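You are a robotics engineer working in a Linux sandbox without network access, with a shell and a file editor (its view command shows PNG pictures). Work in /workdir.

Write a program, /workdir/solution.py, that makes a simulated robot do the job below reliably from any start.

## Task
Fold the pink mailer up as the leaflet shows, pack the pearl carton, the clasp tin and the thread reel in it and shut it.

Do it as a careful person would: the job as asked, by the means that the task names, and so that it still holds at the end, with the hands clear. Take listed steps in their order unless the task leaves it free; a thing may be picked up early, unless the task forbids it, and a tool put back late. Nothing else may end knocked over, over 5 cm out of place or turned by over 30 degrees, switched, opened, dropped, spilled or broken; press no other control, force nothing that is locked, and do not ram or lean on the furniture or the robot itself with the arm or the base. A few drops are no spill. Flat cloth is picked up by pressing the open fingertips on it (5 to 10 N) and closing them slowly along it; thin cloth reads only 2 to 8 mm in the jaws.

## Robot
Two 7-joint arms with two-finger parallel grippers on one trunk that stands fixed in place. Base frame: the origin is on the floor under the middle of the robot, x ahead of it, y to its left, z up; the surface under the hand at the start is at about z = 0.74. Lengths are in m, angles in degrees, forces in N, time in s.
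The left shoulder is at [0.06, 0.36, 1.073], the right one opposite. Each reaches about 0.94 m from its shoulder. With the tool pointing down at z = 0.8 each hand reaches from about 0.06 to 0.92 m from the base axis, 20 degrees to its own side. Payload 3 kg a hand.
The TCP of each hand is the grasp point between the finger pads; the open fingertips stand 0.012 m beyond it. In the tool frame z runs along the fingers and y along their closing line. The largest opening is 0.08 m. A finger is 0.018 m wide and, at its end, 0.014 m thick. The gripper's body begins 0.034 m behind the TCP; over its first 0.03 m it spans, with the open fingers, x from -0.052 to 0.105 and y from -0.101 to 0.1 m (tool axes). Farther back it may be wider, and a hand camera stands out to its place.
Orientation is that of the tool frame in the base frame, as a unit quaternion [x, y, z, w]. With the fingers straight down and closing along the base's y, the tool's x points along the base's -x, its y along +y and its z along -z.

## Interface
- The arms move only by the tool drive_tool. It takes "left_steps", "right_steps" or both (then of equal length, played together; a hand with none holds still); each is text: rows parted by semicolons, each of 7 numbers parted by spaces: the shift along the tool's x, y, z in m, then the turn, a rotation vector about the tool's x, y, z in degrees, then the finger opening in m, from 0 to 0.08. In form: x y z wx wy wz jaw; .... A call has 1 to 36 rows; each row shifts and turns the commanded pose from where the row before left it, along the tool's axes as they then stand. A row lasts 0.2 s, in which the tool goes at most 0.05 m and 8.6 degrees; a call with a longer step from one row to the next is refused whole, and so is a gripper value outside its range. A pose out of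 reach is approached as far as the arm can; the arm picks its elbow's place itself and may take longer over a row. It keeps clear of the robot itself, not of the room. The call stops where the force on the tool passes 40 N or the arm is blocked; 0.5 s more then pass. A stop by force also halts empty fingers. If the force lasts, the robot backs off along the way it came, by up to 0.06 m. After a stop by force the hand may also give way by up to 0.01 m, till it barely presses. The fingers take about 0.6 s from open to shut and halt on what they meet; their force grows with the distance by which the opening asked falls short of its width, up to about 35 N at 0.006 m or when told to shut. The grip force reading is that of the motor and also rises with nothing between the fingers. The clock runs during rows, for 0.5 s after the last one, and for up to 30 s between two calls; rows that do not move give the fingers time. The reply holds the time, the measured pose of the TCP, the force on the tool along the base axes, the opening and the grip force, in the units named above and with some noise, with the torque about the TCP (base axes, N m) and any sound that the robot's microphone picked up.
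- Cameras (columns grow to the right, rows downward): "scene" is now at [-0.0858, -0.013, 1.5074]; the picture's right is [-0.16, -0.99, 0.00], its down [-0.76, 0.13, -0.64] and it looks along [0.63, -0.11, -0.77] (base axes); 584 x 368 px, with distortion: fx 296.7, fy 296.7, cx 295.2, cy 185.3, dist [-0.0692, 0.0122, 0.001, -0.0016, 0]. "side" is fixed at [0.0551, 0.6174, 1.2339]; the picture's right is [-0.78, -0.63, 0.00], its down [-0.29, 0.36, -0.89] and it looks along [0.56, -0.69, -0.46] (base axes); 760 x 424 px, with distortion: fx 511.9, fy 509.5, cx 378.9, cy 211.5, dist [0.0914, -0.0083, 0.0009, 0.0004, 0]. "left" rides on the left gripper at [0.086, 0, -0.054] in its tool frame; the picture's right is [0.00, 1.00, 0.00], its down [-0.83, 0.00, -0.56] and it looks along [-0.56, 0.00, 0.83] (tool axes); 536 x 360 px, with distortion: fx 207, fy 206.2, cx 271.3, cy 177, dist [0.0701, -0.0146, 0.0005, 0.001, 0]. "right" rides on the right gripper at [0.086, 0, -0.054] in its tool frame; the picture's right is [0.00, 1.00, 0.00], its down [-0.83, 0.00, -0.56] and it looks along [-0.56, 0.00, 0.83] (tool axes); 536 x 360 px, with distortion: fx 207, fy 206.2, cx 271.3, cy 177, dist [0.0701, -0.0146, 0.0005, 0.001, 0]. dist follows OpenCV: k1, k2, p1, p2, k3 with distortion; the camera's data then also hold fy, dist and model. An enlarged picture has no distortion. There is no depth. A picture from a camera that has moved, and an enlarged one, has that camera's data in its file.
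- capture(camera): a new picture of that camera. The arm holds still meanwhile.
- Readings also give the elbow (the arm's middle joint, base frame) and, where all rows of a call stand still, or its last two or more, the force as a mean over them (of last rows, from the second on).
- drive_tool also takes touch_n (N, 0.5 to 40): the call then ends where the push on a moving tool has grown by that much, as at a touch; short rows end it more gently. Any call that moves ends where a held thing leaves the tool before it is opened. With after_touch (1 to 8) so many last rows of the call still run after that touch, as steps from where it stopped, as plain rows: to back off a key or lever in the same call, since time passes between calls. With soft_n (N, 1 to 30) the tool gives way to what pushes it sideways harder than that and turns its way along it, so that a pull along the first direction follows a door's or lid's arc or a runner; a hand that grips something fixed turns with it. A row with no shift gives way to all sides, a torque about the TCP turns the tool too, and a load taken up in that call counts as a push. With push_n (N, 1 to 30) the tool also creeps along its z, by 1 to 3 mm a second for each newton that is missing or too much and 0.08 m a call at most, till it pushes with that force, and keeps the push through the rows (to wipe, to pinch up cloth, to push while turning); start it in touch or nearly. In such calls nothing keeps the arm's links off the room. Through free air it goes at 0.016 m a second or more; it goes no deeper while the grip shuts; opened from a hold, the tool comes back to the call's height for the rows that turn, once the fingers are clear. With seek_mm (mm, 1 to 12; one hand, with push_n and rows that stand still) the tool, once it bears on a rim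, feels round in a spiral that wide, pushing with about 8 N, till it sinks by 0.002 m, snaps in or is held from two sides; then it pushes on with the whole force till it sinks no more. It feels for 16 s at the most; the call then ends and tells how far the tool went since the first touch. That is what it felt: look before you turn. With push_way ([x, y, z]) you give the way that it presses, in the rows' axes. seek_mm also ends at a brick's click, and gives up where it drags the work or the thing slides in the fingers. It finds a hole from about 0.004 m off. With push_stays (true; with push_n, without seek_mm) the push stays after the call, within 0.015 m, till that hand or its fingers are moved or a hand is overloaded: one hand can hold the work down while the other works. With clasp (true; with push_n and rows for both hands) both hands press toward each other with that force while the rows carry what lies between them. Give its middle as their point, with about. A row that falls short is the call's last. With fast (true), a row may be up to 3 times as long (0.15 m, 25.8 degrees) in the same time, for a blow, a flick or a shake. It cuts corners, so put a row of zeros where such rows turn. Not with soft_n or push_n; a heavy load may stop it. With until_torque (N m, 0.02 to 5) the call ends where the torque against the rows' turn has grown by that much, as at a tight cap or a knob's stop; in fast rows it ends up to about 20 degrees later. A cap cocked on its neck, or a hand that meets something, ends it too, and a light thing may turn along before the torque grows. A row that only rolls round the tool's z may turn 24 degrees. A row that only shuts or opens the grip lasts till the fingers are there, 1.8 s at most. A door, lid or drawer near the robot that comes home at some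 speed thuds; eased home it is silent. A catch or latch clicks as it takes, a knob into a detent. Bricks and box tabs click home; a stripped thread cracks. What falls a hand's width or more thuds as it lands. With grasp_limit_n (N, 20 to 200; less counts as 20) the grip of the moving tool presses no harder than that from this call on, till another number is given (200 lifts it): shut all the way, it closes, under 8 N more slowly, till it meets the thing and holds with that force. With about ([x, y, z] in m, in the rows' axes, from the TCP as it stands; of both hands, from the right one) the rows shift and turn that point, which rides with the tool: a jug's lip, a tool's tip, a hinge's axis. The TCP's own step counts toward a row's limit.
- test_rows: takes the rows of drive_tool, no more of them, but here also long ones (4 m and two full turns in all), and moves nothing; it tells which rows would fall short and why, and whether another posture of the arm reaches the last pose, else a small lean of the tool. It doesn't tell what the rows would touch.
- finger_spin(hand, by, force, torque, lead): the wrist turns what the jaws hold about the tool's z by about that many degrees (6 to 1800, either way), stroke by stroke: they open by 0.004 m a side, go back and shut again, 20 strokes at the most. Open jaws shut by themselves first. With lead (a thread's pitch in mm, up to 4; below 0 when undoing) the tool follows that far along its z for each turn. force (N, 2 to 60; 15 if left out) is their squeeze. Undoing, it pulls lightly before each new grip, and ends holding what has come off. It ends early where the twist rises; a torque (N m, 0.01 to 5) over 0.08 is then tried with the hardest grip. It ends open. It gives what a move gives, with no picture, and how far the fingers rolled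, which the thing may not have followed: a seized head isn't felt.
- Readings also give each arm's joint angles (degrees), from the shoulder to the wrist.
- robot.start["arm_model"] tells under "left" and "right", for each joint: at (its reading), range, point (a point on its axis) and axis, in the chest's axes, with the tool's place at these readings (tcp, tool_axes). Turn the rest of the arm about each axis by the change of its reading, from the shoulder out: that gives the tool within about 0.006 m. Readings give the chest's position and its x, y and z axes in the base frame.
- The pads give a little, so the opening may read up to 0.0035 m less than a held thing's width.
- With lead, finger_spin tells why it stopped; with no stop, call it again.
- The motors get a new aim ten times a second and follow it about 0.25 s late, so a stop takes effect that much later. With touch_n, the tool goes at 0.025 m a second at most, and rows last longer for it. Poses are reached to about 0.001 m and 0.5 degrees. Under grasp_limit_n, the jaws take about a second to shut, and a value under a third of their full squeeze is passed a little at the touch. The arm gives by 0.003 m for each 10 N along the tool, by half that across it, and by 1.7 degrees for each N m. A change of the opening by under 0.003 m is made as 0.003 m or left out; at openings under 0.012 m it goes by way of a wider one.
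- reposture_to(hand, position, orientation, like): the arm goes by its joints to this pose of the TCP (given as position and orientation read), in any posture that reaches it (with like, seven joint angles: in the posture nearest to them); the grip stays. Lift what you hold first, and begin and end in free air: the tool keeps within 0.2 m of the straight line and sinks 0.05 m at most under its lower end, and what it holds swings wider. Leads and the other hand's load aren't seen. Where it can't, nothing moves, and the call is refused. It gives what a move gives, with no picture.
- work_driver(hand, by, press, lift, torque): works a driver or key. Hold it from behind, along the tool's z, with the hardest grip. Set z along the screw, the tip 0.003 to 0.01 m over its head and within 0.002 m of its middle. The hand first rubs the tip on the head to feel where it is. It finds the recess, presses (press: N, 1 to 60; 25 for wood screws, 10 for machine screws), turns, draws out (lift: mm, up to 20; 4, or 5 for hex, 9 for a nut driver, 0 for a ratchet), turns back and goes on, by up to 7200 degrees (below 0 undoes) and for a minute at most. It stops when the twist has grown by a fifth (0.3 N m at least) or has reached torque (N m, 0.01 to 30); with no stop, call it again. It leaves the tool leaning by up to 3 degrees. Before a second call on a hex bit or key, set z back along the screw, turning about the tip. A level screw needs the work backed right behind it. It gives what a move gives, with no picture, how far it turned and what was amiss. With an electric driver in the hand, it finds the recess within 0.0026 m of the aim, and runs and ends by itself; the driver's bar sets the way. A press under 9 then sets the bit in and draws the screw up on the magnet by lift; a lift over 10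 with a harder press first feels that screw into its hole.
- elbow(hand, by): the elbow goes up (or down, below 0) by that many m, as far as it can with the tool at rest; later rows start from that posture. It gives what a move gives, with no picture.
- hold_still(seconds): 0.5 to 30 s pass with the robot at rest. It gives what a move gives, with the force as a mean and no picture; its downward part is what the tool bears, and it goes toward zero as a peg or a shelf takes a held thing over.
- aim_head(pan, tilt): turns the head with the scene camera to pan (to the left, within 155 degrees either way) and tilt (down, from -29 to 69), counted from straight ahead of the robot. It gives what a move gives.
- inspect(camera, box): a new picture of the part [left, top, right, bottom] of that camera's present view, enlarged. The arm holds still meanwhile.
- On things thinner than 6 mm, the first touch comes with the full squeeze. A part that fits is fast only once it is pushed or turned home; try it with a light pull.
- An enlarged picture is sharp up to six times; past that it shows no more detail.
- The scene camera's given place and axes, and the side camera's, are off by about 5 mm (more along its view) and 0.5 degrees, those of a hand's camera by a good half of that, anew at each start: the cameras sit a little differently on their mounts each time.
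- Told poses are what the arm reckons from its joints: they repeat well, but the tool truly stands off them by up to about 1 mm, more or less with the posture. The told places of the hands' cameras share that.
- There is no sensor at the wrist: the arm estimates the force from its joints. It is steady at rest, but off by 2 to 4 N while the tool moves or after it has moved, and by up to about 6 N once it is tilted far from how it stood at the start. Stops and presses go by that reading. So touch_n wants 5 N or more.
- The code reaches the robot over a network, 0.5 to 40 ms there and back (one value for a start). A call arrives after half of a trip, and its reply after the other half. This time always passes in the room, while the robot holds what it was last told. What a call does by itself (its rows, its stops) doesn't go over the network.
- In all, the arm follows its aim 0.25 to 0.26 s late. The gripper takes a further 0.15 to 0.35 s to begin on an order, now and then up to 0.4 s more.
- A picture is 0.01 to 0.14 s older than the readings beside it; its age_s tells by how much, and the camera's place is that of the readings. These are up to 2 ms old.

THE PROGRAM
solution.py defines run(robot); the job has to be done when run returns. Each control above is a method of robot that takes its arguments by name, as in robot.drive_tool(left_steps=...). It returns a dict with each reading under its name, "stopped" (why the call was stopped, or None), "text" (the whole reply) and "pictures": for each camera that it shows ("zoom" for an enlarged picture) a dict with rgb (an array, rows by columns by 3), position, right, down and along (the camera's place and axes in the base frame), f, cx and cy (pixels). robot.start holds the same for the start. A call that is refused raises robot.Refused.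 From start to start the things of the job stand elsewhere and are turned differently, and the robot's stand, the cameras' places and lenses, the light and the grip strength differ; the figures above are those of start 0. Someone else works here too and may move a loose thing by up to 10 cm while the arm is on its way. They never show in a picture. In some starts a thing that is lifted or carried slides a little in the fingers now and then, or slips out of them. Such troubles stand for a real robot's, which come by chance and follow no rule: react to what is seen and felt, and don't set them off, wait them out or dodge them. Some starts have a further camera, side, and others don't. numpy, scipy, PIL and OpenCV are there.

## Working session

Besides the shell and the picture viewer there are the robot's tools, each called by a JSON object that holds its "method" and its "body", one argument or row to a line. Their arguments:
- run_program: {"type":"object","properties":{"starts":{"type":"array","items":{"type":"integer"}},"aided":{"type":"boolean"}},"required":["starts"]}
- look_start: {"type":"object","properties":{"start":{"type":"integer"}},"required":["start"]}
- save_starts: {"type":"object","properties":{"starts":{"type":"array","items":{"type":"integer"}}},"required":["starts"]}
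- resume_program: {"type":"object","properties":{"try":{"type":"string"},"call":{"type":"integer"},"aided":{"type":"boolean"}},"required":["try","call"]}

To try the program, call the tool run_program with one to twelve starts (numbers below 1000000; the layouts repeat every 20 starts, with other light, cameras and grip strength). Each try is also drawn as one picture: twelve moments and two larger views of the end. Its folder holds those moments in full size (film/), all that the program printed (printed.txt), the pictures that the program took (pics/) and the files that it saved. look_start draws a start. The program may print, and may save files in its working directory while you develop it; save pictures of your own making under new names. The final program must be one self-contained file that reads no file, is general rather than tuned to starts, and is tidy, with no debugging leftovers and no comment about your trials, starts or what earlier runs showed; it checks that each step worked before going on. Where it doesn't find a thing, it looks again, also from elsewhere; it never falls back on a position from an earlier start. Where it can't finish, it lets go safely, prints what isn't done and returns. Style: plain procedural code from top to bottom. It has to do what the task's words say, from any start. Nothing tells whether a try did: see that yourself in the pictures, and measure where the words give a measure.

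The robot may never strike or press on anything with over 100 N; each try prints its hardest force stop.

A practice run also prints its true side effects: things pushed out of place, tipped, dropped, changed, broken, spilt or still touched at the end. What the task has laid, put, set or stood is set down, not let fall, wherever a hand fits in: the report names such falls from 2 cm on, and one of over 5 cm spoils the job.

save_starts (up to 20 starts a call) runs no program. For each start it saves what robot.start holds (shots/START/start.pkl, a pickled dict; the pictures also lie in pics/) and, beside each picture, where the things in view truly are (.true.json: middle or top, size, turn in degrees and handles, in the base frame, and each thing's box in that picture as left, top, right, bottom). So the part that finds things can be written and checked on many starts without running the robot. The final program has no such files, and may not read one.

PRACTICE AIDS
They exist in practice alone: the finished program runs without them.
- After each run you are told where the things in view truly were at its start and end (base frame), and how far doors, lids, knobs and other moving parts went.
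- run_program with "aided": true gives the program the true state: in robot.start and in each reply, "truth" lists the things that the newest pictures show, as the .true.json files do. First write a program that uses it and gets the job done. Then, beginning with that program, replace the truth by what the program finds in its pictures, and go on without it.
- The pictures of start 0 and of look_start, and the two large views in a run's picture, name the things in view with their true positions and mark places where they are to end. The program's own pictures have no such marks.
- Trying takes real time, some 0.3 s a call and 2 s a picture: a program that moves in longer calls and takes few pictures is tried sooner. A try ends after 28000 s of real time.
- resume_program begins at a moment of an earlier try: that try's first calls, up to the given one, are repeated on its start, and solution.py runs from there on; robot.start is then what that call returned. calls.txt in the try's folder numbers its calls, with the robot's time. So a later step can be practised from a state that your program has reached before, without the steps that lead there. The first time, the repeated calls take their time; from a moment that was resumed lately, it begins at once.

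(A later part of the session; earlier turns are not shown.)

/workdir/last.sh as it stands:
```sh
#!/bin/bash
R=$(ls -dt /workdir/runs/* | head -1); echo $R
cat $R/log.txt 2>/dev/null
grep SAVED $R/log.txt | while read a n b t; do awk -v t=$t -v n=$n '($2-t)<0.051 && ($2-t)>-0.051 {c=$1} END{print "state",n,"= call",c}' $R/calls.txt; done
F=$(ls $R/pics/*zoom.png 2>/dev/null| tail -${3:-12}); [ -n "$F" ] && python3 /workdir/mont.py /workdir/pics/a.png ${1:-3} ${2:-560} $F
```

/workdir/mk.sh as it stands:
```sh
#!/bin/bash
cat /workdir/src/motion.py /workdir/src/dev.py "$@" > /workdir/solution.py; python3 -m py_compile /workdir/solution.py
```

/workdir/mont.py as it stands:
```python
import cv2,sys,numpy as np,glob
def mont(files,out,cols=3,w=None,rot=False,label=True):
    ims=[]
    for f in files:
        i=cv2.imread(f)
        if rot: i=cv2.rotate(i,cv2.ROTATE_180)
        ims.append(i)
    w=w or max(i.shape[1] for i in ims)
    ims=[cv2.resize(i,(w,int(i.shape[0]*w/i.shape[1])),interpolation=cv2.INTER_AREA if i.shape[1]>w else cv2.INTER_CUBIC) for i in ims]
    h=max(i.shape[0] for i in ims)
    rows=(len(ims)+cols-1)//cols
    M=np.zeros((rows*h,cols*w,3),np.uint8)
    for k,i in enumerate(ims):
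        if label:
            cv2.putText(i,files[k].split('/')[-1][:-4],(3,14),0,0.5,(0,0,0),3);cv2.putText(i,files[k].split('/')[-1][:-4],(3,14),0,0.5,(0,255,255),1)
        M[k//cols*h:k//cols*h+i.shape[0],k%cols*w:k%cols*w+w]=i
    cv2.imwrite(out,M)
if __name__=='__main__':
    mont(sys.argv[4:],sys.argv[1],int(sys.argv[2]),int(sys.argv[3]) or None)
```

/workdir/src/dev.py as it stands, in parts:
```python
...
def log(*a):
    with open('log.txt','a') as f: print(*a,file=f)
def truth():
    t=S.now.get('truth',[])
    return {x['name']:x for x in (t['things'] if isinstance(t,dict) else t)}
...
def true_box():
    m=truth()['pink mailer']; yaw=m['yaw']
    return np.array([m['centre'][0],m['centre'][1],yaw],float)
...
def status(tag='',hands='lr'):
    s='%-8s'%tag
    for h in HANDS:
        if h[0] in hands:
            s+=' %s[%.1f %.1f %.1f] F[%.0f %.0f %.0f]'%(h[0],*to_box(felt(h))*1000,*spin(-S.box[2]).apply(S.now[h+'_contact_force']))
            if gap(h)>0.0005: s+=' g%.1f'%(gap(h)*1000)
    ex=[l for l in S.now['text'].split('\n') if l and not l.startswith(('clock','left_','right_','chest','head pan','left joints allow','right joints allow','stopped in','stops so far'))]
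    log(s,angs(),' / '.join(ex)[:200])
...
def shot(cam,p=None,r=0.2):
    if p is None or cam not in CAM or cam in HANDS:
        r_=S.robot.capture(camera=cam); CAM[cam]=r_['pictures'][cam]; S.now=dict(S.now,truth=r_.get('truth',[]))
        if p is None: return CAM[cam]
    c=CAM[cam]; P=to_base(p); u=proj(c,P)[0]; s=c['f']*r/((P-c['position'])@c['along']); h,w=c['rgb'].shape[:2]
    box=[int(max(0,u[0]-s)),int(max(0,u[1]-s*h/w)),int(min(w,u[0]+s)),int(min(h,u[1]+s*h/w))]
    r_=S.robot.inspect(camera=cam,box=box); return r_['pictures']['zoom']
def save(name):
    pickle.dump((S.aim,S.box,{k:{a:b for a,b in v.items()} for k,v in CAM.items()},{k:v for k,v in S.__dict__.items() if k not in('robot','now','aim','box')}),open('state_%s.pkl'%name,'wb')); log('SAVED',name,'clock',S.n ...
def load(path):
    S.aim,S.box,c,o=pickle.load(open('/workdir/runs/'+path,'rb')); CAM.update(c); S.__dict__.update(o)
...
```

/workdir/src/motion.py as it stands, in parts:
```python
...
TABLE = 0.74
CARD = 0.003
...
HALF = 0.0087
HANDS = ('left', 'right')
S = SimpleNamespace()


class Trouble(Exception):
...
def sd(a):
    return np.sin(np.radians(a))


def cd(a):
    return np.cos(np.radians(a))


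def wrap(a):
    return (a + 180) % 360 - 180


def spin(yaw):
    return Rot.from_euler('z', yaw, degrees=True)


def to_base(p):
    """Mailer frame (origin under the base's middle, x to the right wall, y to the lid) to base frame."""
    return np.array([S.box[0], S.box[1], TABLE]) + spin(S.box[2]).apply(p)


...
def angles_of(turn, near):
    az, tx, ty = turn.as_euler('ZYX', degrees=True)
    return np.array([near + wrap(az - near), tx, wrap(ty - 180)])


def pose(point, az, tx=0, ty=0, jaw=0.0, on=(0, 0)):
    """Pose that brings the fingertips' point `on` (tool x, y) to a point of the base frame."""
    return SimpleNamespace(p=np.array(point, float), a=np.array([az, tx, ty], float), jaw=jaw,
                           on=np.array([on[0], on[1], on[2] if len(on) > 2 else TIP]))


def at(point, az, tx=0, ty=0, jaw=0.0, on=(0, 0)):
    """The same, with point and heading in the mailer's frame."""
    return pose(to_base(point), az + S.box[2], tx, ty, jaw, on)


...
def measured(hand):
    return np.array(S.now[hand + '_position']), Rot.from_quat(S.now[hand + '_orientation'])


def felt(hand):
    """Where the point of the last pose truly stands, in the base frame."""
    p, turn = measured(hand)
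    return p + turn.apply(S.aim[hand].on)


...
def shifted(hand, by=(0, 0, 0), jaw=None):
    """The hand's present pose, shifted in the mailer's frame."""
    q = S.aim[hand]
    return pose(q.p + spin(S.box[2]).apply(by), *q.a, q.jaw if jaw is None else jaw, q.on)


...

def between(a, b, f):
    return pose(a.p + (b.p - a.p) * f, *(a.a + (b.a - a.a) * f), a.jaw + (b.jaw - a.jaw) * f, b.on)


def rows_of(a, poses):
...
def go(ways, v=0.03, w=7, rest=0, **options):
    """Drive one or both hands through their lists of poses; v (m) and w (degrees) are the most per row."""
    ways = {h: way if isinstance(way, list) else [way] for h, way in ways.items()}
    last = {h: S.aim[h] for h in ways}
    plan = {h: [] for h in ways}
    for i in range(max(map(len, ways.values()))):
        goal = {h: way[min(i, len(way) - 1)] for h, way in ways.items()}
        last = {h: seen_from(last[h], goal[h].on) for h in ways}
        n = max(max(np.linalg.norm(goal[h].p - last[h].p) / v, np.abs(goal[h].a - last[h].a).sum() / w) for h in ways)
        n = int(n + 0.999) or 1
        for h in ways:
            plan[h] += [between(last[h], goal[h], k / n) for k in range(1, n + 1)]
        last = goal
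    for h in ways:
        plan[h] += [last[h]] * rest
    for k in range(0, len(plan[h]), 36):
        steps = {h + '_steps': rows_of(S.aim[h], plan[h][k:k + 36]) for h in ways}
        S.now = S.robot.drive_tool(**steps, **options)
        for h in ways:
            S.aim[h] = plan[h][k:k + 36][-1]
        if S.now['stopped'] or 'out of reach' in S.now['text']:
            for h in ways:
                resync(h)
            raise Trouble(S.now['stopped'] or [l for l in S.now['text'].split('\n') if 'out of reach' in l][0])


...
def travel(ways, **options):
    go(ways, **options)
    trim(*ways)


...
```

```bash
cd /workdir && sed -n 30,135p runs/019_start0/log.txt | awk 'NR%2==0' | cut -c1-100
```

```text
  t 40 [-0.9 -5.7  0.7] 38.9
  t 50 [-0.9 -5.5  0.7] 45.8
  t 60 [ 0.1 -4.9  0.2] 56.9
  back t 55 [ 0.3 -3.2 -0.2] 52.3
  back t 45 [ 0.3 -2.4  0.2] 43.0
  back t 35 [-0.7 -2.   1.5] 33.4
  back t 25 [-0.3 -0.3  0.9] 26.0
  back t 15 [-0.3 -0.9  1.5] 26.0
  t 20 [-0.5 -1.6  0.5] 25.9
  t 30 [-1.  -4.   0.8] 32.9
  t 40 [ 0.4 -4.8  1. ] 42.0
  t 50 [ 0.5 -3.3  0.3] 48.8
  t 60 [ 0.7 -3.6  0.2] 58.2
  t 70 [ 1.4 -3.6  0.2] 69.2
  t 80 [ 0.4 -3.9  0.5] 79.6
  t 90 [-0.1 -4.1  0.7] 89.7
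  back t 85 [-1.2 -3.   1. ] 83.9
  back t 75 [-1.  -1.8 -0.2] 74.1
  back t 65 [-0.8  0.   1.7] 64.3
  back t 55 [-1.3 -1.   0.8] 53.9
  back t 45 [-0.9 -0.5  0.2] 44.5
  back t 35 [ 0.5 -0.4 -0.7] 44.5
  t 40 [ 0.5 -0.3 -0.3] 44.5
  t 50 [ 0.5 -0.1  0.1] 50.1
  t 60 [ 1.3 -2.2  1.3] 60.1
  t 70 [ 0.3 -1.3 -0.4] 70.4
  t 80 [-1.  -3.1 -0.2] 79.8
  t 90 [ 0.7 -3.2  0.5] 89.8
  t 100 [-0.  -4.   0.5] 97.6
  t 110 [-1.2 -2.7  1.7] 107.7
  back t 105 [-1.4 -2.4  1.2] 102.7
  back t 95 [-1.7 -2.5  1.8] 92.5
  back t 85 [-1.1 -2.2  1. ] 84.0
  back t 75 [-1.  -2.1  0.5] 74.5
  back t 65 [-0.6 -1.2  0.6] 63.9
  back t 55 [-1.2 -0.5  1.6] 56.6
later     FW=57 M(1 2 1 y0 t0)
  t 60 [-1.1 -2.1  0.8] 60.6
  t 70 [-1.5 -2.   0.5] 70.7
  t 80 [-0.2 -1.5 -0.2] 80.2
  t 90 [-0.5 -2.1  0.6] 90.1
  t 100 [-0.6 -3.2  0.8] 97.8
  t 110 [-0.3 -4.2  1.2] 107.7
  t 120 [-0.1 -3.6  2.2] 118.2
  t 130 [-0.4 -3.1  3.5] 128.3
  back t 125 [-0.8 -3.1  3.2] 123.4
  back t 115 [-0.2 -2.3  2.4] 113.3
  back t 105 [-1.1 -3.4  1.6] 103.4
  back t 95 [-1.7 -1.  -0.1] 93.1
  back t 85 [-1.5 -0.8  0.2] 84.6
  back t 75 [-0.7 -0.4  1. ] 74.6
  back t 65 [-0.6 -0.2  1.5] 69.3
later     FW=69 M(1 2 1 y0 t0)
```

```bash
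cd /workdir && cat > src/fold.py <<'E'

WALL = 0.063


def press(hand, x, y, az, tx=0, ty=0, jaw=0.0, on=(0, 0), over=0.004):
    """Come down on the flat card and press it to the table."""
    travel({hand: at((x, y, 0.03), az, tx, ty, jaw, on)})
    go({hand: at((x, y, 0.007), az, tx, ty, jaw, on)}, v=0.008)
    go({hand: at((x, y, CARD - over), az, tx, ty, jaw, on)}, v=0.003)


def unpress(*hands, by=0.03):
    go({h: [shifted(h, (0, 0, 0.008)), shifted(h, (0, 0, by))] for h in hands}, v=0.012)


def feel_table(hand):
    """Touch the table under the hand and tell at what height it is felt."""
    low = shifted(hand)
    low.p[2] = TABLE - 0.002
    go({hand: low}, v=0.002, rest=1)
    return felt(hand)[2] - TABLE


def raise_front_wall():
    x = 0.04
    finger = lambda y, z: at((x, y, z), -90, on=(-HALF, 0))
    travel({'right': finger(-0.16, 0.10), 'left': at((x, 0.06, 0.10), -270, 27, on=(HALF, 0))})
    press('left', x, -0.02, -270, 27, on=(HALF, 0))
    status('held')
    travel({'right': [finger(-0.125, 0.03), finger(-0.123, 0.006)]}, v=0.015)
    floor = feel_table('right')
    status('floor')
    go({'right': [finger(-0.123, floor + 0.001), finger(-0.114, floor + 0.001)]}, v=0.002)
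    status('in')
    arc = lambda a: finger(-0.054 - WALL * cd(a) + 0.003 + 0.002 * sd(a), floor + 0.001 + (WALL - 0.012 * sd(a)) * sd(a))
    for a in (5, 10, 20, 30, 45):
        go({'right': arc(a)}, v=0.002)
        status('a%d' % a)
    shot('side', (0, -0.05, 0.05), 0.25)
E
cat > exp/g0.py <<'E'
def drag_to(T):
    for k in range(3):
        S.box=B=true_box(); d=np.array(T)-B; d[2]=wrap(d[2])
        if np.hypot(*d[:2])<0.008 and abs(d[2])<1.5: break
        def P(s,z,f):
            S.box=B+d*f; return at((s*0.13,0,z),-90,-15,-s*15,0.0,(-HALF,-s*0.012))
        Q=lambda z,f=0:{'left':P(-1,z,f),'right':P(1,z,f)}
        travel(Q(0.06)); go(Q(0.007),v=0.01); go(Q(0.0),v=0.003)
        go({'left':[P(-1,0.0,f) for f in (.33,.66,1)],'right':[P(1,0.0,f) for f in (.33,.66,1)]},v=0.015); status('drag')
        unpress(*HANDS,by=0.05)
    S.box=true_box(); log(S.box*1000)
E
cat > exp/g1.py <<'E'
def job():
    drag_to((0.49,0.25,-90)); save('placed')
    raise_front_wall()
E
./mk.sh src/fold.py exp/g0.py exp/g1.py
```

```text
(no output)
```

{"method": "run_program", "body": {
  "starts": [0],
  "aided": true
}}

```text
start 0: the program ran to its end; ended at 24 s after 12 calls; force stops 0; side effects: mailer is still touched; picture: runs/029_start0/film.png
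truly, at the start (base frame, m): pink mailer middle [0.509, 0.07, 0.741], turned -86.0 degrees; pearl carton middle [0.628, -0.228, 0.759], turned -80.0 degrees; pink mailer inside top [0.513, 0.07, 0.743], turned -86.0 degrees; clasp tin middle [0.549, -0.242, 0.758], turned -84.0 degrees; thread reel middle [0.469, -0.242, 0.758], turned -84.0 degrees; beige project board middle [0.549, -0.237, 0.745], turned -84.0 degrees; pink mailer right inner wall middle [0.522, -0.119, 0.741], turned to 0.0 degrees (shut 90.0, open 0.0); pink mailer back wall middle [0.595, 0.075, 0.741], turned to -0.0 degrees (shut 90.0, open 0.0); pink mailer left back ear middle [0.586, 0.184, 0.741], turned to 0.0 degrees (shut 90.0, open 0.0); pink mailer right wall top middle [0.52, -0.085, 0.741], turned to 0.0 degrees (shut 90.0, open 0.0); pink mailer left lid wing middle [0.672, 0.181, 0.741], turned to 0.0 degrees (shut 90.0, open 0.0); pink mailer left outer wall middle [0.501, 0.189, 0.741], turned to -0.0 degrees (shut 90.0, open 0.0); pink mailer lid middle [0.678, 0.081, 0.741], turned to -0.0 degrees (shut 90.0, open 0.0); teal t-shirt middle [0.706, -0.462, 0.776], its own corners (two of the hem, then the upper outer ends) [[0.71, -0.541, 0.745], [0.702, -0.469, 0.745], [0.804, -0.412, 0.745], [0.629, -0.516, 0.745]], the middle of its top edge [0.729, -0.378, 0.749], 20% lying open; pink mailer left wall top middle [0.499, 0.224, 0.741], turned to 0.0 degrees (shut 90.0, open 0.0); pink mailer right front ear middle [0.433, -0.045, 0.741], turned to -0.0 degrees (shut 90.0, open 0.0)
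truly, at the end (base frame, m): pink mailer middle [0.491, 0.246, 0.741], turned -91.0 degrees; pearl carton middle [0.628, -0.228, 0.759], turned -80.0 degrees; pink mailer inside top [0.495, 0.246, 0.743], turned -91.0 degrees; clasp tin middle [0.549, -0.242, 0.758], turned -84.0 degrees; thread reel middle [0.469, -0.242, 0.758], turned -84.0 degrees; pink mailer front wall middle [0.406, 0.247, 0.742], turned to 0.0 degrees (shut 90.0, open 0.0); pink mailer right outer wall middle [0.489, 0.126, 0.741], turned to 0.0 degrees (shut 90.0, open 0.0); pink mailer right front ear middle [0.405, 0.138, 0.742], turned to 0.0 degrees (shut 90.0, open 0.0); pink mailer back wall middle [0.577, 0.245, 0.742], turned to 0.0 degrees (shut 90.0, open 0.0); pink mailer right wall top middle [0.489, 0.091, 0.742], turned to 0.2 degrees (shut 90.0, open 0.0); pink mailer right back ear middle [0.574, 0.136, 0.742], turned to 0.0 degrees (shut 90.0, open 0.0); pink mailer right inner wall middle [0.488, 0.057, 0.742], turned to 0.0 degrees (shut 90.0, open 0.0); pink mailer left front ear middle [0.408, 0.356, 0.742], turned to 0.0 degrees (shut 90.0, open 0.0); pink mailer left outer wall middle [0.492, 0.366, 0.742], turned to 0.0 degrees (shut 90.0, open 0.0); pink mailer left back ear middle [0.576, 0.353, 0.742], turned to 0.0 degrees (shut 90.0, open 0.0); pink mailer left wall top middle [0.493, 0.401, 0.742], turned to 0.2 degrees (shut 90.0, open 0.0)
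truly, parts that move: pink mailer right inner wall turns from 90 (shut) to 0 (open) degrees: 0 at the start, 0 to 0 on the way, 0 at the end; pink mailer back wall turns from 90 (shut) to 0 (open) degrees: -0 at the start, -0 to -0 on the way, 0 at the end; pink mailer left back ear turns from 90 (shut) to 0 (open) degrees: 0 at the start, 0 to 0 on the way, 0 at the end; pink mailer right wall top turns from 90 (shut) to 0 (open) degrees: 0 at the start, 0 to 0.2 on the way, 0.2 at the end; pink mailer left lid wing turns from 90 (shut) to 0 (open) degrees: 0 at the start, 0 to 0 on the way, 0 at the end; pink mailer left outer wall turns from 90 (shut) to 0 (open) degrees: -0 at the start, -0 to -0 on the way, 0 at the end; pink mailer lid turns from 90 (shut) to 0 (open) degrees: -0 at the start, -0 to -0 on the way, -0 at the end; pink mailer left wall top turns from 90 (shut) to 0 (open) degrees: 0 at the start, 0 to 0.2 on the way, 0.2 at the end
```

```bash
cd /workdir && ./last.sh 2 700
```

```text
/workdir/runs/029_start0
drag     l[-129.1 0.6 2.2] F[-2 -1 5] r[130.9 0.2 1.9] F[3 -1 7] M(5 1 2 y-1 t0) 
[   491.    246. -91000.]
SAVED placed clock 10.5
held     l[40.0 -19.6 2.8] F[-5 -4 12] r[39.8 -160.7 100.1] F[0 -1 -0] M(0 0 1 y0 t0) 
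TROUBLE right hand out of reach, approached as far as the arm can: row 6 (row 6: the arm would meet the other arm; short by 0.007 m and 0.0 degrees) ['job:267', 'raise_front_wall:244', 'travel:148']
abort    l[40.0 -19.5 2.8] F[-5 -4 12] r[40.5 -128.2 35.6] F[-2 0 0] M(0 0 1 y0 t0) right hand out of reach, approached as far as the arm can: row 6 (row 6: the arm would meet the other arm; short by 0.007 m and 0.0 degrees)
state placed = call 5
```

```bash
cd /workdir && python3 - <<'E'
import pickle,numpy as np
s=pickle.load(open('shots/0/start.pkl','rb'))
for l in s['text'].split('\n'):
    if 'allow' in l: print(l[:400])
for h in ('left','right'):
    m=s['arm_model'][h]
    print(m.keys())
    for j in m['joints']: print(h,j)
    print(m['tcp'],m['tool_axes'])
for k in range(20):
    s=pickle.load(open(f'shots/{k}/start.pkl','rb')); print(k,s['chest position'],np.round(s['left_position'],2),np.round(s['right_position'],2),s['head pan, tilt'], np.round(s['pictures']['scene']['position'],2))
E
```

```text
dict_keys(['at', 'range', 'point', 'axis', 'slides', 'tcp', 'tool_axes'])Traceback (most recent call last):
  File "<stdin>", line 8, in <module>
KeyError: 'joints'
```

```bash
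cd /workdir && python3 - <<'E'
import pickle,numpy as np
s=pickle.load(open('shots/0/start.pkl','rb'))
for h in ('left','right'):
    m=s['arm_model'][h]
    for k in ('at','range','point','axis','tcp'): print(h,k,np.round(m[k],3).tolist())
print(s.keys())
for k in range(0,20,2):
    s=pickle.load(open(f'shots/{k}/start.pkl','rb')); print(k,s['chest position'],np.round(s['left_position'],2),np.round(s['right_position'],2),s['head pan, tilt'], np.round(s['pictures']['scene']['position'],2))
E
grep -h "allow" runs/*/printed.txt runs/*/log.txt | head -3 | cut -c1-400
```

```text
left at [18.39, 4.13, 5.7, 111.48, -0.55, 64.51, 24.16]
left range [[-164.0, 164.0], [-99.0, 99.0], [-164.0, 164.0], [6.0, 174.0], [-164.0, 164.0], [-33.0, 179.0], [-209.0, 119.0]]
left point [[0.06, 0.36, 0.0], [0.06, 0.36, 0.0], [0.082, 0.353, 0.315], [0.157, 0.319, 0.309], [0.505, 0.163, 0.218], [0.505, 0.163, 0.218], [0.585, 0.127, 0.111]]
left axis [[0.0, 0.0, -1.0], [0.316, 0.949, 0.0], [-0.068, 0.023, -0.997], [0.408, 0.913, -0.007], [-0.822, 0.371, 0.432], [0.412, 0.911, 0.002], [0.001, -0.002, 1.0]]
left tcp [0.585, 0.127, 0.011]
right at [0.67, -20.19, 4.57, 153.5, 2.15, 46.62, 3.59]
right range [[-164.0, 164.0], [-99.0, 99.0], [-164.0, 164.0], [6.0, 174.0], [-164.0, 164.0], [-33.0, 179.0], [-209.0, 119.0]]
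right point [[0.06, -0.36, 0.0], [0.06, -0.36, 0.0], [-0.049, -0.361, 0.297], [0.028, -0.354, 0.325], [0.363, -0.33, 0.121], [0.363, -0.33, 0.121], [0.451, -0.325, 0.014]]
right axis [[0.0, 0.0, 1.0], [-0.012, 1.0, 0.0], [-0.345, -0.004, 0.939], [-0.086, 0.996, -0.028], [0.726, 0.044, -0.686], [-0.061, 0.998, -0.0], [0.0, -0.0, -1.0]]
right tcp [0.451, -0.325, -0.086]
dict_keys(['stopped', 'text', 'clock', 'left_position', 'left_orientation', 'left_contact_force', 'left_torque', 'left_finger_gap', 'left_grip_force', 'left_joint angles', 'left_elbow', 'right_position', 'right_orientation', 'right_contact_force', 'right_torque', 'right_finger_gap', 'right_grip_force', 'right_joint angles', 'right_elbow', 'chest position', 'chest axes', 'head pan, tilt', 'pictures', 'arm_model'])
0 [-0.0001, 0.0002, 1.073] [0.58 0.13 1.08] [ 0.45 -0.32  0.99] [-9.4, 50.0] [-0.09 -0.01  1.51]
2 [-0.0, 0.0, 1.0731] [0.66 0.22 1.05] [ 0.49 -0.25  1.08] [-2.6, 49.3] [-0.08 -0.    1.51]
4 [-0.0001, 0.0001, 1.0731] [0.41 0.05 1.07] [ 0.53 -0.41  1.01] [-9.6, 53.3] [-0.09 -0.01  1.5 ]
6 [-0.0001, -0.0001, 1.0729] [0.62 0.24 1.  ] [ 0.58 -0.29  1.05] [3.6, 49.3] [-0.08  0.    1.51]
8 [-0.0001, 0.0, 1.0731] [0.5  0.19 1.04] [ 0.6  -0.32  1.01] [3.6, 46.4] [-0.08  0.01  1.51]
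10 [0.0001, -0.0002, 1.0728] [0.64 0.25 0.99] [ 0.54 -0.21  1.06] [-1.7, 48.9] [-0.08 -0.    1.51]
12 [0.0, 0.0, 1.0729] [0.59 0.22 1.06] [ 0.55 -0.23  1.07] [-0.5, 47.4] [-0.08 -0.    1.51]
14 [-0.0001, 0.0, 1.0728] [0.56 0.16 1.05] [ 0.52 -0.39  1.02] [-8.0, 51.0] [-0.09 -0.01  1.51]
16 [0.0, -0.0001, 1.073] [0.56 0.19 1.03] [ 0.61 -0.28  0.99] [-14.6, 67.9] [-0.11 -0.01  1.49]
18 [-0.0, 0.0, 1.073] [0.55 0.17 1.02] [ 0.56 -0.27  1.01] [-8.4, 53.8] [-0.09 -0.01  1.5 ]
left joints allow a turn about the tool's z of: [250.0, -190.0]
dict_keys(['stopped', 'text', 'clock', 'left_position', 'left_orientation', 'left_contact_force', 'left_torque', 'left_finger_gap', 'left_grip_force', 'left_joint angles', 'left_elbow', 'right_position', 'right_orientation', 'right_contact_force', 'right_torque', 'right_finger_gap', 'right_grip_force', 'right_joint angles', 'right_elbow', "left joints allow a turn about the tool's z of", 'chest po
right joints allow a turn about the tool's z of: [120.0, -280.0]
```

```bash
cd /workdir && python3 - <<'E'
s=open('src/motion.py').read()
s=s.replace("""HANDS = ('left', 'right')
""","""HANDS = ('left', 'right')
SHOULDER = {'left': np.array([0.06, 0.36]), 'right': np.array([0.06, -0.36])}
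MIDDLE_HEADING = {'left': -240, 'right': -90}
""")
s=s.replace("""        goal = {h: way[min(i, len(way) - 1)] for h, way in ways.items()}
""","""        goal = {h: unwound(h, way[min(i, len(way) - 1)]) for h, way in ways.items()}
""")
s=s.replace("""def between(a, b, f):""","""def unwound(hand, q):
    \"\"\"The same pose, with its heading counted so that this arm's wrist can turn to it.\"\"\"
    middle = MIDDLE_HEADING[hand]
    return pose(q.p, middle + wrap(q.a[0] - middle), *q.a[1:], q.jaw, q.on)


def between(a, b, f):""")
open('src/motion.py','w').write(s)
E
cat > src/place.py <<'E'

PIVOT = np.array([0, 0.045, 0])
DRAG_SPOTS = np.array([(x, y, 0) for x, y in (
    (0, 0), (0, -0.08), (0, 0.08), (0, 0.14), (0, 0.2), (-0.06, 0), (0.06, 0), (-0.12, 0), (0.12, 0), (-0.18, 0), (0.18, 0),
    (-0.07, -0.085), (0.07, -0.085), (-0.07, 0.085), (0.07, 0.085), (-0.06, 0.18), (0.06, 0.18))])


def spots_at(pivot, yaw):
    return np.array([*pivot, TABLE]) + spin(yaw).apply(DRAG_SPOTS - PIVOT)


def drag_stroke(pivot, yaw):
    """Slide the flat blank under two fingertip corners, till its pivot point and heading are as given."""
    start = to_base(PIVOT)[:2]
    steps = np.linspace(0, 1, 6)
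    path = np.array([spots_at(start + f * (pivot - start), S.box[2] + f * (yaw - S.box[2])) for f in steps])
    risk = {}
    for h in HANDS:
        reach = np.linalg.norm(path[:, :, :2] - SHOULDER[h], axis=2)
        risk[h] = np.max([0.36 - reach, reach - 0.76, S.edge + 0.04 - path[:, :, 0], 0 * reach], axis=(0, 1))
    apart = (path[:, :, None, 1] - path[:, None, :, 1]).min(axis=0)
    score = np.minimum(apart, 0.24) - 10 * (risk['left'][:, None] + risk['right'][None, :])
    spot = dict(zip(HANDS, np.unravel_index(score.argmax(), score.shape)))
    side = {'left': 1, 'right': -1}
    corner = lambda h, k, z: pose(path[k, spot[h]] + [0, 0, z], 90 * side[h], 14, 14 * side[h], 0, (HALF, 0.012 * side[h]))
    travel({h: corner(h, 0, 0.06) for h in HANDS}, v=0.045, w=8)
    go({h: corner(h, 0, 0.007) for h in HANDS}, v=0.012)
    go({h: corner(h, 0, 0) for h in HANDS}, v=0.003)
    go({h: [corner(h, k, 0) for k in range(1, len(steps))] for h in HANDS}, v=0.018)
    status('drag')
    unpress(*HANDS, by=0.06)


def place_blank(pivot, yaw):
    for stroke in range(10):
        find_blank()
        shift, turn = pivot - to_base(PIVOT)[:2], wrap(yaw - S.box[2])
        if np.linalg.norm(shift) < 0.015 and abs(turn) < 4:
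            return
        if np.linalg.norm(shift) > 0.04:
            turn = 0
        turn /= np.ceil(abs(turn) / 50 + 1e-6)
        drag_stroke(pivot, S.box[2] + turn)
    raise Trouble('the blank could not be slid into place')
E
cat > exp/g0.py <<'E'
def find_blank():
    if 'pink mailer' not in truth(): shot('scene')
    S.box=true_box()
E
cat > exp/g1.py <<'E'
def job():
    S.edge=0.33
    place_blank(np.array([0.50,0.24]),0); log(S.box); save('placed')
    raise_front_wall()
E
./mk.sh src/place.py src/fold.py exp/g0.py exp/g1.py
```

```text
(no output)
```

{"method": "run_program", "body": {
  "starts": [0],
  "aided": true
}}

```text
start 0: the program ran to its end; ended at 53 s after 33 calls; force stops 0; side effects: mailer is still touched; picture: runs/030_start0/film.png
truly, at the start (base frame, m): pink mailer middle [0.509, 0.07, 0.741], turned -86.0 degrees; pearl carton middle [0.628, -0.228, 0.759], turned -80.0 degrees; pink mailer inside top [0.513, 0.07, 0.743], turned -86.0 degrees; clasp tin middle [0.549, -0.242, 0.758], turned -84.0 degrees; thread reel middle [0.469, -0.242, 0.758], turned -84.0 degrees; beige project board middle [0.549, -0.237, 0.745], turned -84.0 degrees; pink mailer right inner wall middle [0.522, -0.119, 0.741], turned to 0.0 degrees (shut 90.0, open 0.0); pink mailer back wall middle [0.595, 0.075, 0.741], turned to -0.0 degrees (shut 90.0, open 0.0); pink mailer left back ear middle [0.586, 0.184, 0.741], turned to 0.0 degrees (shut 90.0, open 0.0); pink mailer right wall top middle [0.52, -0.085, 0.741], turned to 0.0 degrees (shut 90.0, open 0.0); pink mailer left lid wing middle [0.672, 0.181, 0.741], turned to 0.0 degrees (shut 90.0, open 0.0); pink mailer left outer wall middle [0.501, 0.189,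 0.741], turned to -0.0 degrees (shut 90.0, open 0.0); pink mailer lid middle [0.678, 0.081, 0.741], turned to -0.0 degrees (shut 90.0, open 0.0); teal t-shirt middle [0.706, -0.462, 0.776], its own corners (two of the hem, then the upper outer ends) [[0.71, -0.541, 0.745], [0.702, -0.469, 0.745], [0.804, -0.412, 0.745], [0.629, -0.516, 0.745]], the middle of its top edge [0.729, -0.378, 0.749], 20% lying open; pink mailer left wall top middle [0.499, 0.224, 0.741], turned to 0.0 degrees (shut 90.0, open 0.0); pink mailer right front ear middle [0.433, -0.045, 0.741], turned to -0.0 degrees (shut 90.0, open 0.0)
truly, at the end (base frame, m): pink mailer middle [0.499, 0.195, 0.741], turned -1.0 degrees; pearl carton middle [0.628, -0.228, 0.759], turned -80.0 degrees; pink mailer inside top [0.499, 0.199, 0.743], turned -1.0 degrees; clasp tin middle [0.549, -0.242, 0.758], turned -84.0 degrees; thread reel middle [0.469, -0.242, 0.758], turned -84.0 degrees; pink mailer front wall middle [0.498, 0.11, 0.742], turned to 0.0 degrees (shut 90.0, open 0.0); pink mailer right front ear middle [0.607, 0.11, 0.742], turned to 0.0 degrees (shut 90.0, open 0.0); pink mailer right outer wall middle [0.619, 0.194, 0.742], turned to 0.0 degrees (shut 90.0, open 0.0); pink mailer back wall middle [0.5, 0.281, 0.741], turned to -0.0 degrees (shut 90.0, open 0.0); pink mailer right wall top middle [0.654, 0.193, 0.742], turned to -0.0 degrees (shut 90.0, open 0.0); pink mailer right back ear middle [0.609, 0.278, 0.742], turned to 0.1 degrees (shut 90.0, open 0.0); pink mailer right inner wall middle [0.688, 0.193, 0.742], turned to 0.0 degrees (shut 90.0, open 0.0); pink mailer left front ear middle [0.389, 0.113, 0.742], turned to 0.1 degrees (shut 90.0, open 0.0); pink mailer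 left outer wall middle [0.379, 0.197, 0.741], turned to -0.0 degrees (shut 90.0, open 0.0); pink mailer left back ear middle [0.391, 0.281, 0.742], turned to 0.1 degrees (shut 90.0, open 0.0); pink mailer lid middle [0.501, 0.365, 0.741], turned to -0.0 degrees (shut 90.0, open 0.0)
truly, parts that move: pink mailer right inner wall turns from 90 (shut) to 0 (open) degrees: 0 at the start, 0 to 0 on the way, 0 at the end; pink mailer back wall turns from 90 (shut) to 0 (open) degrees: -0 at the start, -0 to -0 on the way, -0 at the end; pink mailer left back ear turns from 90 (shut) to 0 (open) degrees: 0 at the start, 0 to 0.1 on the way, 0.1 at the end; pink mailer right wall top turns from 90 (shut) to 0 (open) degrees: 0 at the start, 0 to 0 on the way, -0 at the end; pink mailer left lid wing turns from 90 (shut) to 0 (open) degrees: 0 at the start, 0 to 0.1 on the way, 0.1 at the end; pink mailer left outer wall turns from 90 (shut) to 0 (open) degrees: -0 at the start, -0 to -0 on the way, -0 at the end; pink mailer lid turns from 90 (shut) to 0 (open) degrees: -0 at the start, -0 to -0 on the way, -0 at the end; pink mailer left wall top turns from 90 (shut) to 0 (open) degrees: 0 at the start, 0 to 0.2 on the way, 0.2 at the end
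```

```bash
cd /workdir && ./last.sh 2 700
```

```text
/workdir/runs/030_start0
drag     l[-290.2 -41.7 2.1] F[-2 -1 5] r[9.9 -42.6 1.9] F[2 -1 6] M(-166 -40 1 y-1 t0) 
drag     l[-140.6 100.9 2.0] F[0 0 5] r[158.1 134.9 1.6] F[1 -3 7] M(18 6 2 y38 t0) 
drag     l[-137.0 88.5 2.2] F[-2 4 4] r[149.3 10.6 2.0] F[-1 -2 7] M(34 9 2 y43 t0) 
drag     l[-12.1 200.7 2.1] F[1 4 2] r[14.8 -78.2 2.2] F[-5 1 4] M(6 1 2 y5 t0) 
[ 0.5  0.2 -1. ]
SAVED placed clock 33.9
held     l[39.9 -19.7 2.9] F[-4 3 9] r[40.0 -160.2 100.3] F[0 0 1] M(0 0 1 y0 t0) 
floor    l[39.9 -19.7 2.9] F[-4 3 8] r[40.1 -122.6 -0.2] F[-2 -2 5] M(0 0 1 y0 t0) 
in       l[40.0 -19.7 2.9] F[-4 3 9] r[39.8 -117.1 0.8] F[-1 -1 2] M(0 0 1 y0 t0) 
a5       l[40.0 -19.6 2.9] F[-4 3 9] r[39.8 -117.4 6.3] F[-1 0 0] M(0 0 1 y0 t0) 
a10      l[40.0 -19.6 2.9] F[-4 3 8] r[39.8 -117.4 6.2] F[-0 0 1] M(0 0 1 y0 t0) 
a20      l[40.0 -19.6 2.9] F[-4 3 9] r[39.8 -117.4 6.2] F[-1 0 0] M(0 0 1 y0 t0) 
a30      l[40.0 -19.6 2.9] F[-4 3 9] r[39.8 -117.4 6.2] F[-0 0 0] M(0 0 1 y0 t0) 
a45      l[40.0 -19.6 2.9] F[-4 3 8] r[39.8 -117.4 6.2] F[-1 0 0] M(0 0 1 y0 t0) 
state placed = call 20
```

```bash
cd /workdir && tail -9 runs/030_start0/calls.txt | cut -c1-330
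```

```text
25 41.3 s drive_tool
26 43.0 s drive_tool
27 44.9 s drive_tool
28 46.4 s drive_tool
29 47.5 s drive_tool
30 49.3 s drive_tool
31 50.8 s drive_tool
32 52.9 s drive_tool
33 52.9 s inspect
```

View /workdir/pics/a.png

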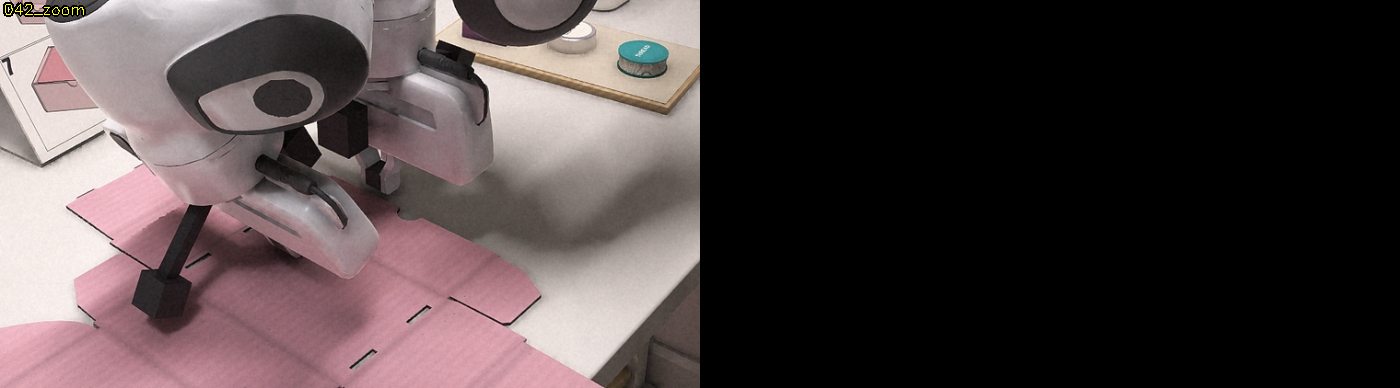

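```bash
cd /workdir && cat > exp/g1.py <<'E'
def job():
    load('030_start0/state_placed.pkl')
    for h in HANDS: log(h,S.aim[h].a,angles_of(measured(h)[1],0),S.now[h+'_joint angles'])
    try: raise_front_wall()
    finally:
        log(S.now['text'])
        shot('scene',(0,-0.05,0.05),0.3)
E
sed -i 's/for a in (5, 10, 20, 30, 45):/for a in (5, 10):/; s/        status(.a%d. % a)/        status("a%d" % a); log(S.now["text"][-600:])/' src/fold.py
./mk.sh src/place.py src/fold.py exp/g0.py exp/g1.py
```

```text
(no output)
```

{"method": "resume_program", "body": {
  "try": "030_start0",
  "call": 20,
  "aided": true
}}

```text
start 0: the program ran to its end; ended at 47 s after 11 calls; force stops 0; side effects: mailer is still touched; picture: runs/031_start0/film.png
truly, at the start (base frame, m): pink mailer middle [0.509, 0.07, 0.741], turned -86.0 degrees; pearl carton middle [0.628, -0.228, 0.759], turned -80.0 degrees; pink mailer inside top [0.513, 0.07, 0.743], turned -86.0 degrees; clasp tin middle [0.549, -0.242, 0.758], turned -84.0 degrees; thread reel middle [0.469, -0.242, 0.758], turned -84.0 degrees; beige project board middle [0.549, -0.237, 0.745], turned -84.0 degrees; pink mailer right inner wall middle [0.522, -0.119, 0.741], turned to 0.0 degrees (shut 90.0, open 0.0); pink mailer back wall middle [0.595, 0.075, 0.741], turned to -0.0 degrees (shut 90.0, open 0.0); pink mailer left back ear middle [0.586, 0.184, 0.741], turned to 0.0 degrees (shut 90.0, open 0.0); pink mailer right wall top middle [0.52, -0.085, 0.741], turned to 0.0 degrees (shut 90.0, open 0.0); pink mailer left lid wing middle [0.672, 0.181, 0.741], turned to 0.0 degrees (shut 90.0, open 0.0); pink mailer left outer wall middle [0.501, 0.189, 0.741], turned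 to -0.0 degrees (shut 90.0, open 0.0); pink mailer lid middle [0.678, 0.081, 0.741], turned to -0.0 degrees (shut 90.0, open 0.0); teal t-shirt middle [0.706, -0.462, 0.776], its own corners (two of the hem, then the upper outer ends) [[0.71, -0.541, 0.745], [0.702, -0.469, 0.745], [0.804, -0.412, 0.745], [0.629, -0.516, 0.745]], the middle of its top edge [0.729, -0.378, 0.749], 20% lying open; pink mailer left wall top middle [0.499, 0.224, 0.741], turned to 0.0 degrees (shut 90.0, open 0.0); pink mailer right front ear middle [0.433, -0.045, 0.741], turned to -0.0 degrees (shut 90.0, open 0.0)
truly, at the end (base frame, m): pink mailer middle [0.499, 0.195, 0.741], turned -1.0 degrees; pearl carton middle [0.628, -0.228, 0.759], turned -80.0 degrees; pink mailer inside top [0.499, 0.199, 0.743], turned -1.0 degrees; clasp tin middle [0.549, -0.242, 0.758], turned -84.0 degrees; thread reel middle [0.469, -0.242, 0.758], turned -84.0 degrees; pink mailer front wall middle [0.498, 0.11, 0.742], turned to 0.0 degrees (shut 90.0, open 0.0); pink mailer right front ear middle [0.607, 0.11, 0.742], turned to 0.0 degrees (shut 90.0, open 0.0); pink mailer right outer wall middle [0.619, 0.194, 0.742], turned to 0.0 degrees (shut 90.0, open 0.0); pink mailer back wall middle [0.5, 0.281, 0.741], turned to -0.0 degrees (shut 90.0, open 0.0); pink mailer right wall top middle [0.654, 0.193, 0.742], turned to -0.0 degrees (shut 90.0, open 0.0); pink mailer right back ear middle [0.609, 0.278, 0.742], turned to 0.1 degrees (shut 90.0, open 0.0); pink mailer right inner wall middle [0.688, 0.193, 0.742], turned to 0.0 degrees (shut 90.0, open 0.0); pink mailer left front ear middle [0.389, 0.112, 0.742], turned to 0.1 degrees (shut 90.0, open 0.0); pink mailer left outer wall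 middle [0.379, 0.197, 0.742], turned to 0.0 degrees (shut 90.0, open 0.0); pink mailer left back ear middle [0.391, 0.281, 0.742], turned to 0.1 degrees (shut 90.0, open 0.0); pink mailer lid middle [0.501, 0.365, 0.741], turned to 0.0 degrees (shut 90.0, open 0.0)
truly, parts that move: pink mailer right inner wall turns from 90 (shut) to 0 (open) degrees: 0 at the start, 0 to 0 on the way, 0 at the end; pink mailer back wall turns from 90 (shut) to 0 (open) degrees: -0 at the start, -0 to -0 on the way, -0 at the end; pink mailer left back ear turns from 90 (shut) to 0 (open) degrees: 0 at the start, 0 to 0.1 on the way, 0.1 at the end; pink mailer right wall top turns from 90 (shut) to 0 (open) degrees: 0 at the start, 0 to 0 on the way, -0 at the end; pink mailer left lid wing turns from 90 (shut) to 0 (open) degrees: 0 at the start, 0 to 0.1 on the way, 0.1 at the end; pink mailer left outer wall turns from 90 (shut) to 0 (open) degrees: -0 at the start, -0 to -0 on the way, 0 at the end; pink mailer lid turns from 90 (shut) to 0 (open) degrees: -0 at the start, -0 to -0 on the way, 0 at the end; pink mailer left wall top turns from 90 (shut) to 0 (open) degrees: 0 at the start, 0 to 0.2 on the way, 0.2 at the end
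```

```bash
cd /workdir && ./last.sh 2 700 | cut -c1-300
```

```text
/workdir/runs/031_start0
left [-270.   14.   14.] [90.  13.9 14.1] [-11.4, 16.7, 4.1, 138.5, 15.7, 41.9, -112.3]
right [-90.  14. -14.] [-90.1  13.8 -14. ] [33.8, 38.6, 11.8, 104.0, 19.1, 40.6, -63.3]
held     l[40.2 -19.9 3.0] F[-4 3 9] r[39.4 -160.3 100.3] F[0 -0 1] M(0 0 1 y0 t0) 
floor    l[40.2 -19.9 3.0] F[-4 3 8] r[40.2 -123.0 0.0] F[-2 -3 4] M(0 0 1 y0 t0) 
in       l[40.3 -19.9 3.0] F[-4 3 9] r[40.0 -117.4 1.5] F[-1 -2 1] M(0 0 1 y0 t0) 
a5       l[40.3 -19.9 3.0] F[-4 3 8] r[40.1 -117.3 7.1] F[-0 -0 0] M(0 0 1 y0 t0) 
les: [-3.5, 32.9, 22.6, 131.1, 52.3, 17.8, -126.0]
left_elbow: [0.2972, 0.3431, 1.2972]
right_position: [0.5368, 0.0683, 0.7591]
right_orientation: [-0.7, 0.714, -0.001, 0.001]
right_contact_force: [-0.3, -0.2, 0.1]
right_torque: [-0.17, -0.24, 0.07]
right_finger_gap: 0.0
right_grip_force: 27.0
right_joint angles: [34.6, 43.8, 7.5, 104.0, -9.7, 32.7, -40.7]
right_elbow: [0.2832, -0.1939, 1.244]
right joints allow a turn about the tool's z of: [0.0, -60.0]
chest position: [-0.0003, 0.0002, 1.073]
chest axes: [[1.0, 0.0, 0.0002], [0.0, 1.0, 0.0], [-0.0002, 0.0, 1.0]]
head pan, tilt: [-9.4, 50.0]
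a10      l[40.3 -19.9 3.0] F[-4 3 9] r[40.0 -117.3 7.0] F[-0 -0 -0] M(0 0 1 y0 t0) 
3.5, 32.9, 22.6, 131.1, 52.3, 17.8, -126.0]
left_elbow: [0.2972, 0.3431, 1.2972]
right_position: [0.5367, 0.0683, 0.759]
right_orientation: [-0.7, 0.714, -0.001, 0.001]
right_contact_force: [-0.3, -0.1, -0.1]
right_torque: [-0.18, -0.23, 0.06]
right_finger_gap: 0.0
right_grip_force: 27.4
right_joint angles: [34.6, 43.8, 7.4, 104.0, -9.7, 32.7, -40.7]
right_elbow: [0.283, -0.1931, 1.2443]
right joints allow a turn about the tool's z of: [0.0, -60.0]
chest position: [-0.0003, 0.0001, 1.073]
chest axes: [[1.0, 0.0, 0.0002], [0.0, 1.0, 0.0001], [-0.0002, -0.0001, 1.0]]
head pan, tilt: [-9.4, 50.0]
clock: 47.4
left_position: [0.5389, 0.1721, 0.7576]
left_orientation: [0.693, 0.682, -0.165, 0.165]
left_contact_force: [-3.8, 2.8, 8.6]
left_torque: [-0.25, -0.24, 0.1]
left_finger_gap: 0.0
left_grip_force: 26.7
left_joint angles: [-3.5, 32.9, 22.6, 131.1, 52.3, 17.8, -126.0]
left_elbow: [0.2972, 0.3431, 1.2972]
right_position: [0.5367, 0.0683, 0.759]
right_orientation: [-0.7, 0.714, -0.001, 0.001]
right_contact_force: [-0.3, -0.1, -0.1]
right_torque: [-0.18, -0.23, 0.06]
right_finger_gap: 0.0
right_grip_force: 27.4
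right_joint angles: [34.6, 43.8, 7.4, 104.0, -9.7, 32.7, -40.7]
right_elbow: [0.283, -0.1931, 1.2443]
right joints allow a turn about the tool's z of: [0.0, -60.0]
chest position: [-0.0003, 0.0001, 1.073]
chest axes: [[1.0, 0.0, 0.0002], [0.0, 1.0, 0.0001], [-0.0002, -0.0001, 1.0]]
head pan, tilt: [-9.4, 50.0]
```

View /workdir/pics/a.png

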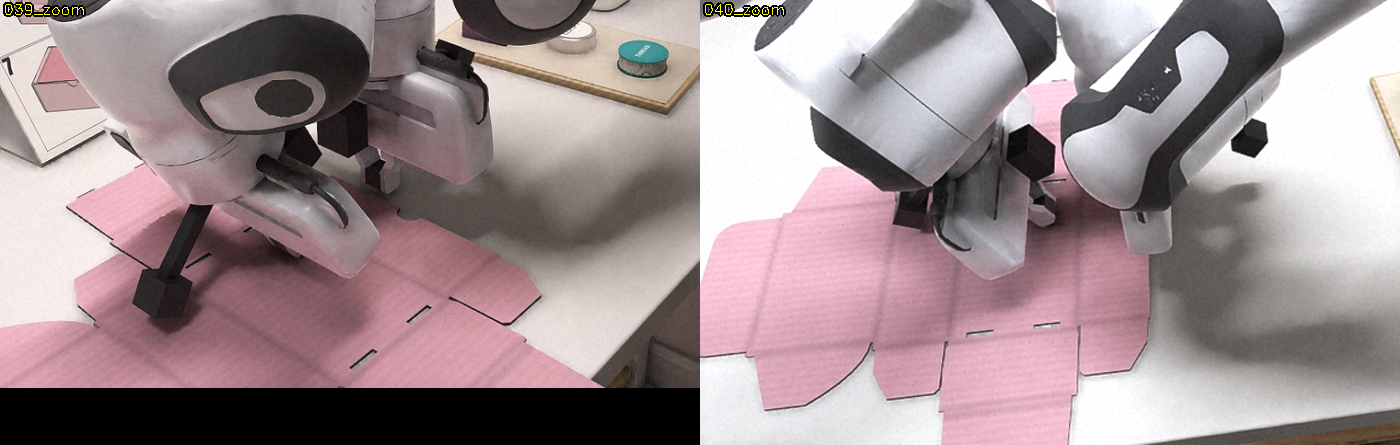

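```bash
cd /workdir && cat >> src/dev.py <<'E'
import re
def probe(ways):
    ways={h:[unwound(h,q) for q in (w if isinstance(w,list) else [w])] for h,w in ways.items()}
    n=max(map(len,ways.values())); ways={h:w+[w[-1]]*(n-len(w)) for h,w in ways.items()}
    try: t=S.robot.test_rows(**{h+'_steps':rows_of(S.aim[h],w) for h,w in ways.items()})['text']
    except S.robot.Refused as e: return 'REFUSED '+str(e)[:100]
    t=' / '.join(l for l in t.split('\n') if l and not l.startswith(('clock','left_','right_','chest','head pan','left joints allow','right joints allow')))
    for a,b in (('the arm would meet','meets'),(' degrees','d'),('short by ',''),(' hand',''),('would fall short','short'),('approached as far as the arm can','')): t=t.replace(a,b)
    return t[:260]
E
cat > exp/g1.py <<'E'
def job():
    load('030_start0/state_placed.pkl')
    for x in (0.04,-0.04):
      for name,H,L in (('27/0',(27,0),(0,0)),('27,15/0,15',(27,15),(0,15)),('27,-15/0,-15',(27,-15),(0,-15)),('27/25',(27,0),(25,0))):
        h=lambda y,z: at((x,y,z),90,*H,on=(HALF,0)); l=lambda y,z: at((x,y,z),-90,*L,on=(-HALF,0))
        log(x,name,probe({'left':[h(0.06,0.08),h(-0.02,0.003)],'right':[l(-0.2,0.08),l(-0.2,0.02),l(-0.03,0.02)]}))
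E
./mk.sh src/place.py src/fold.py exp/g0.py exp/g1.py
```

```text
(no output)
```

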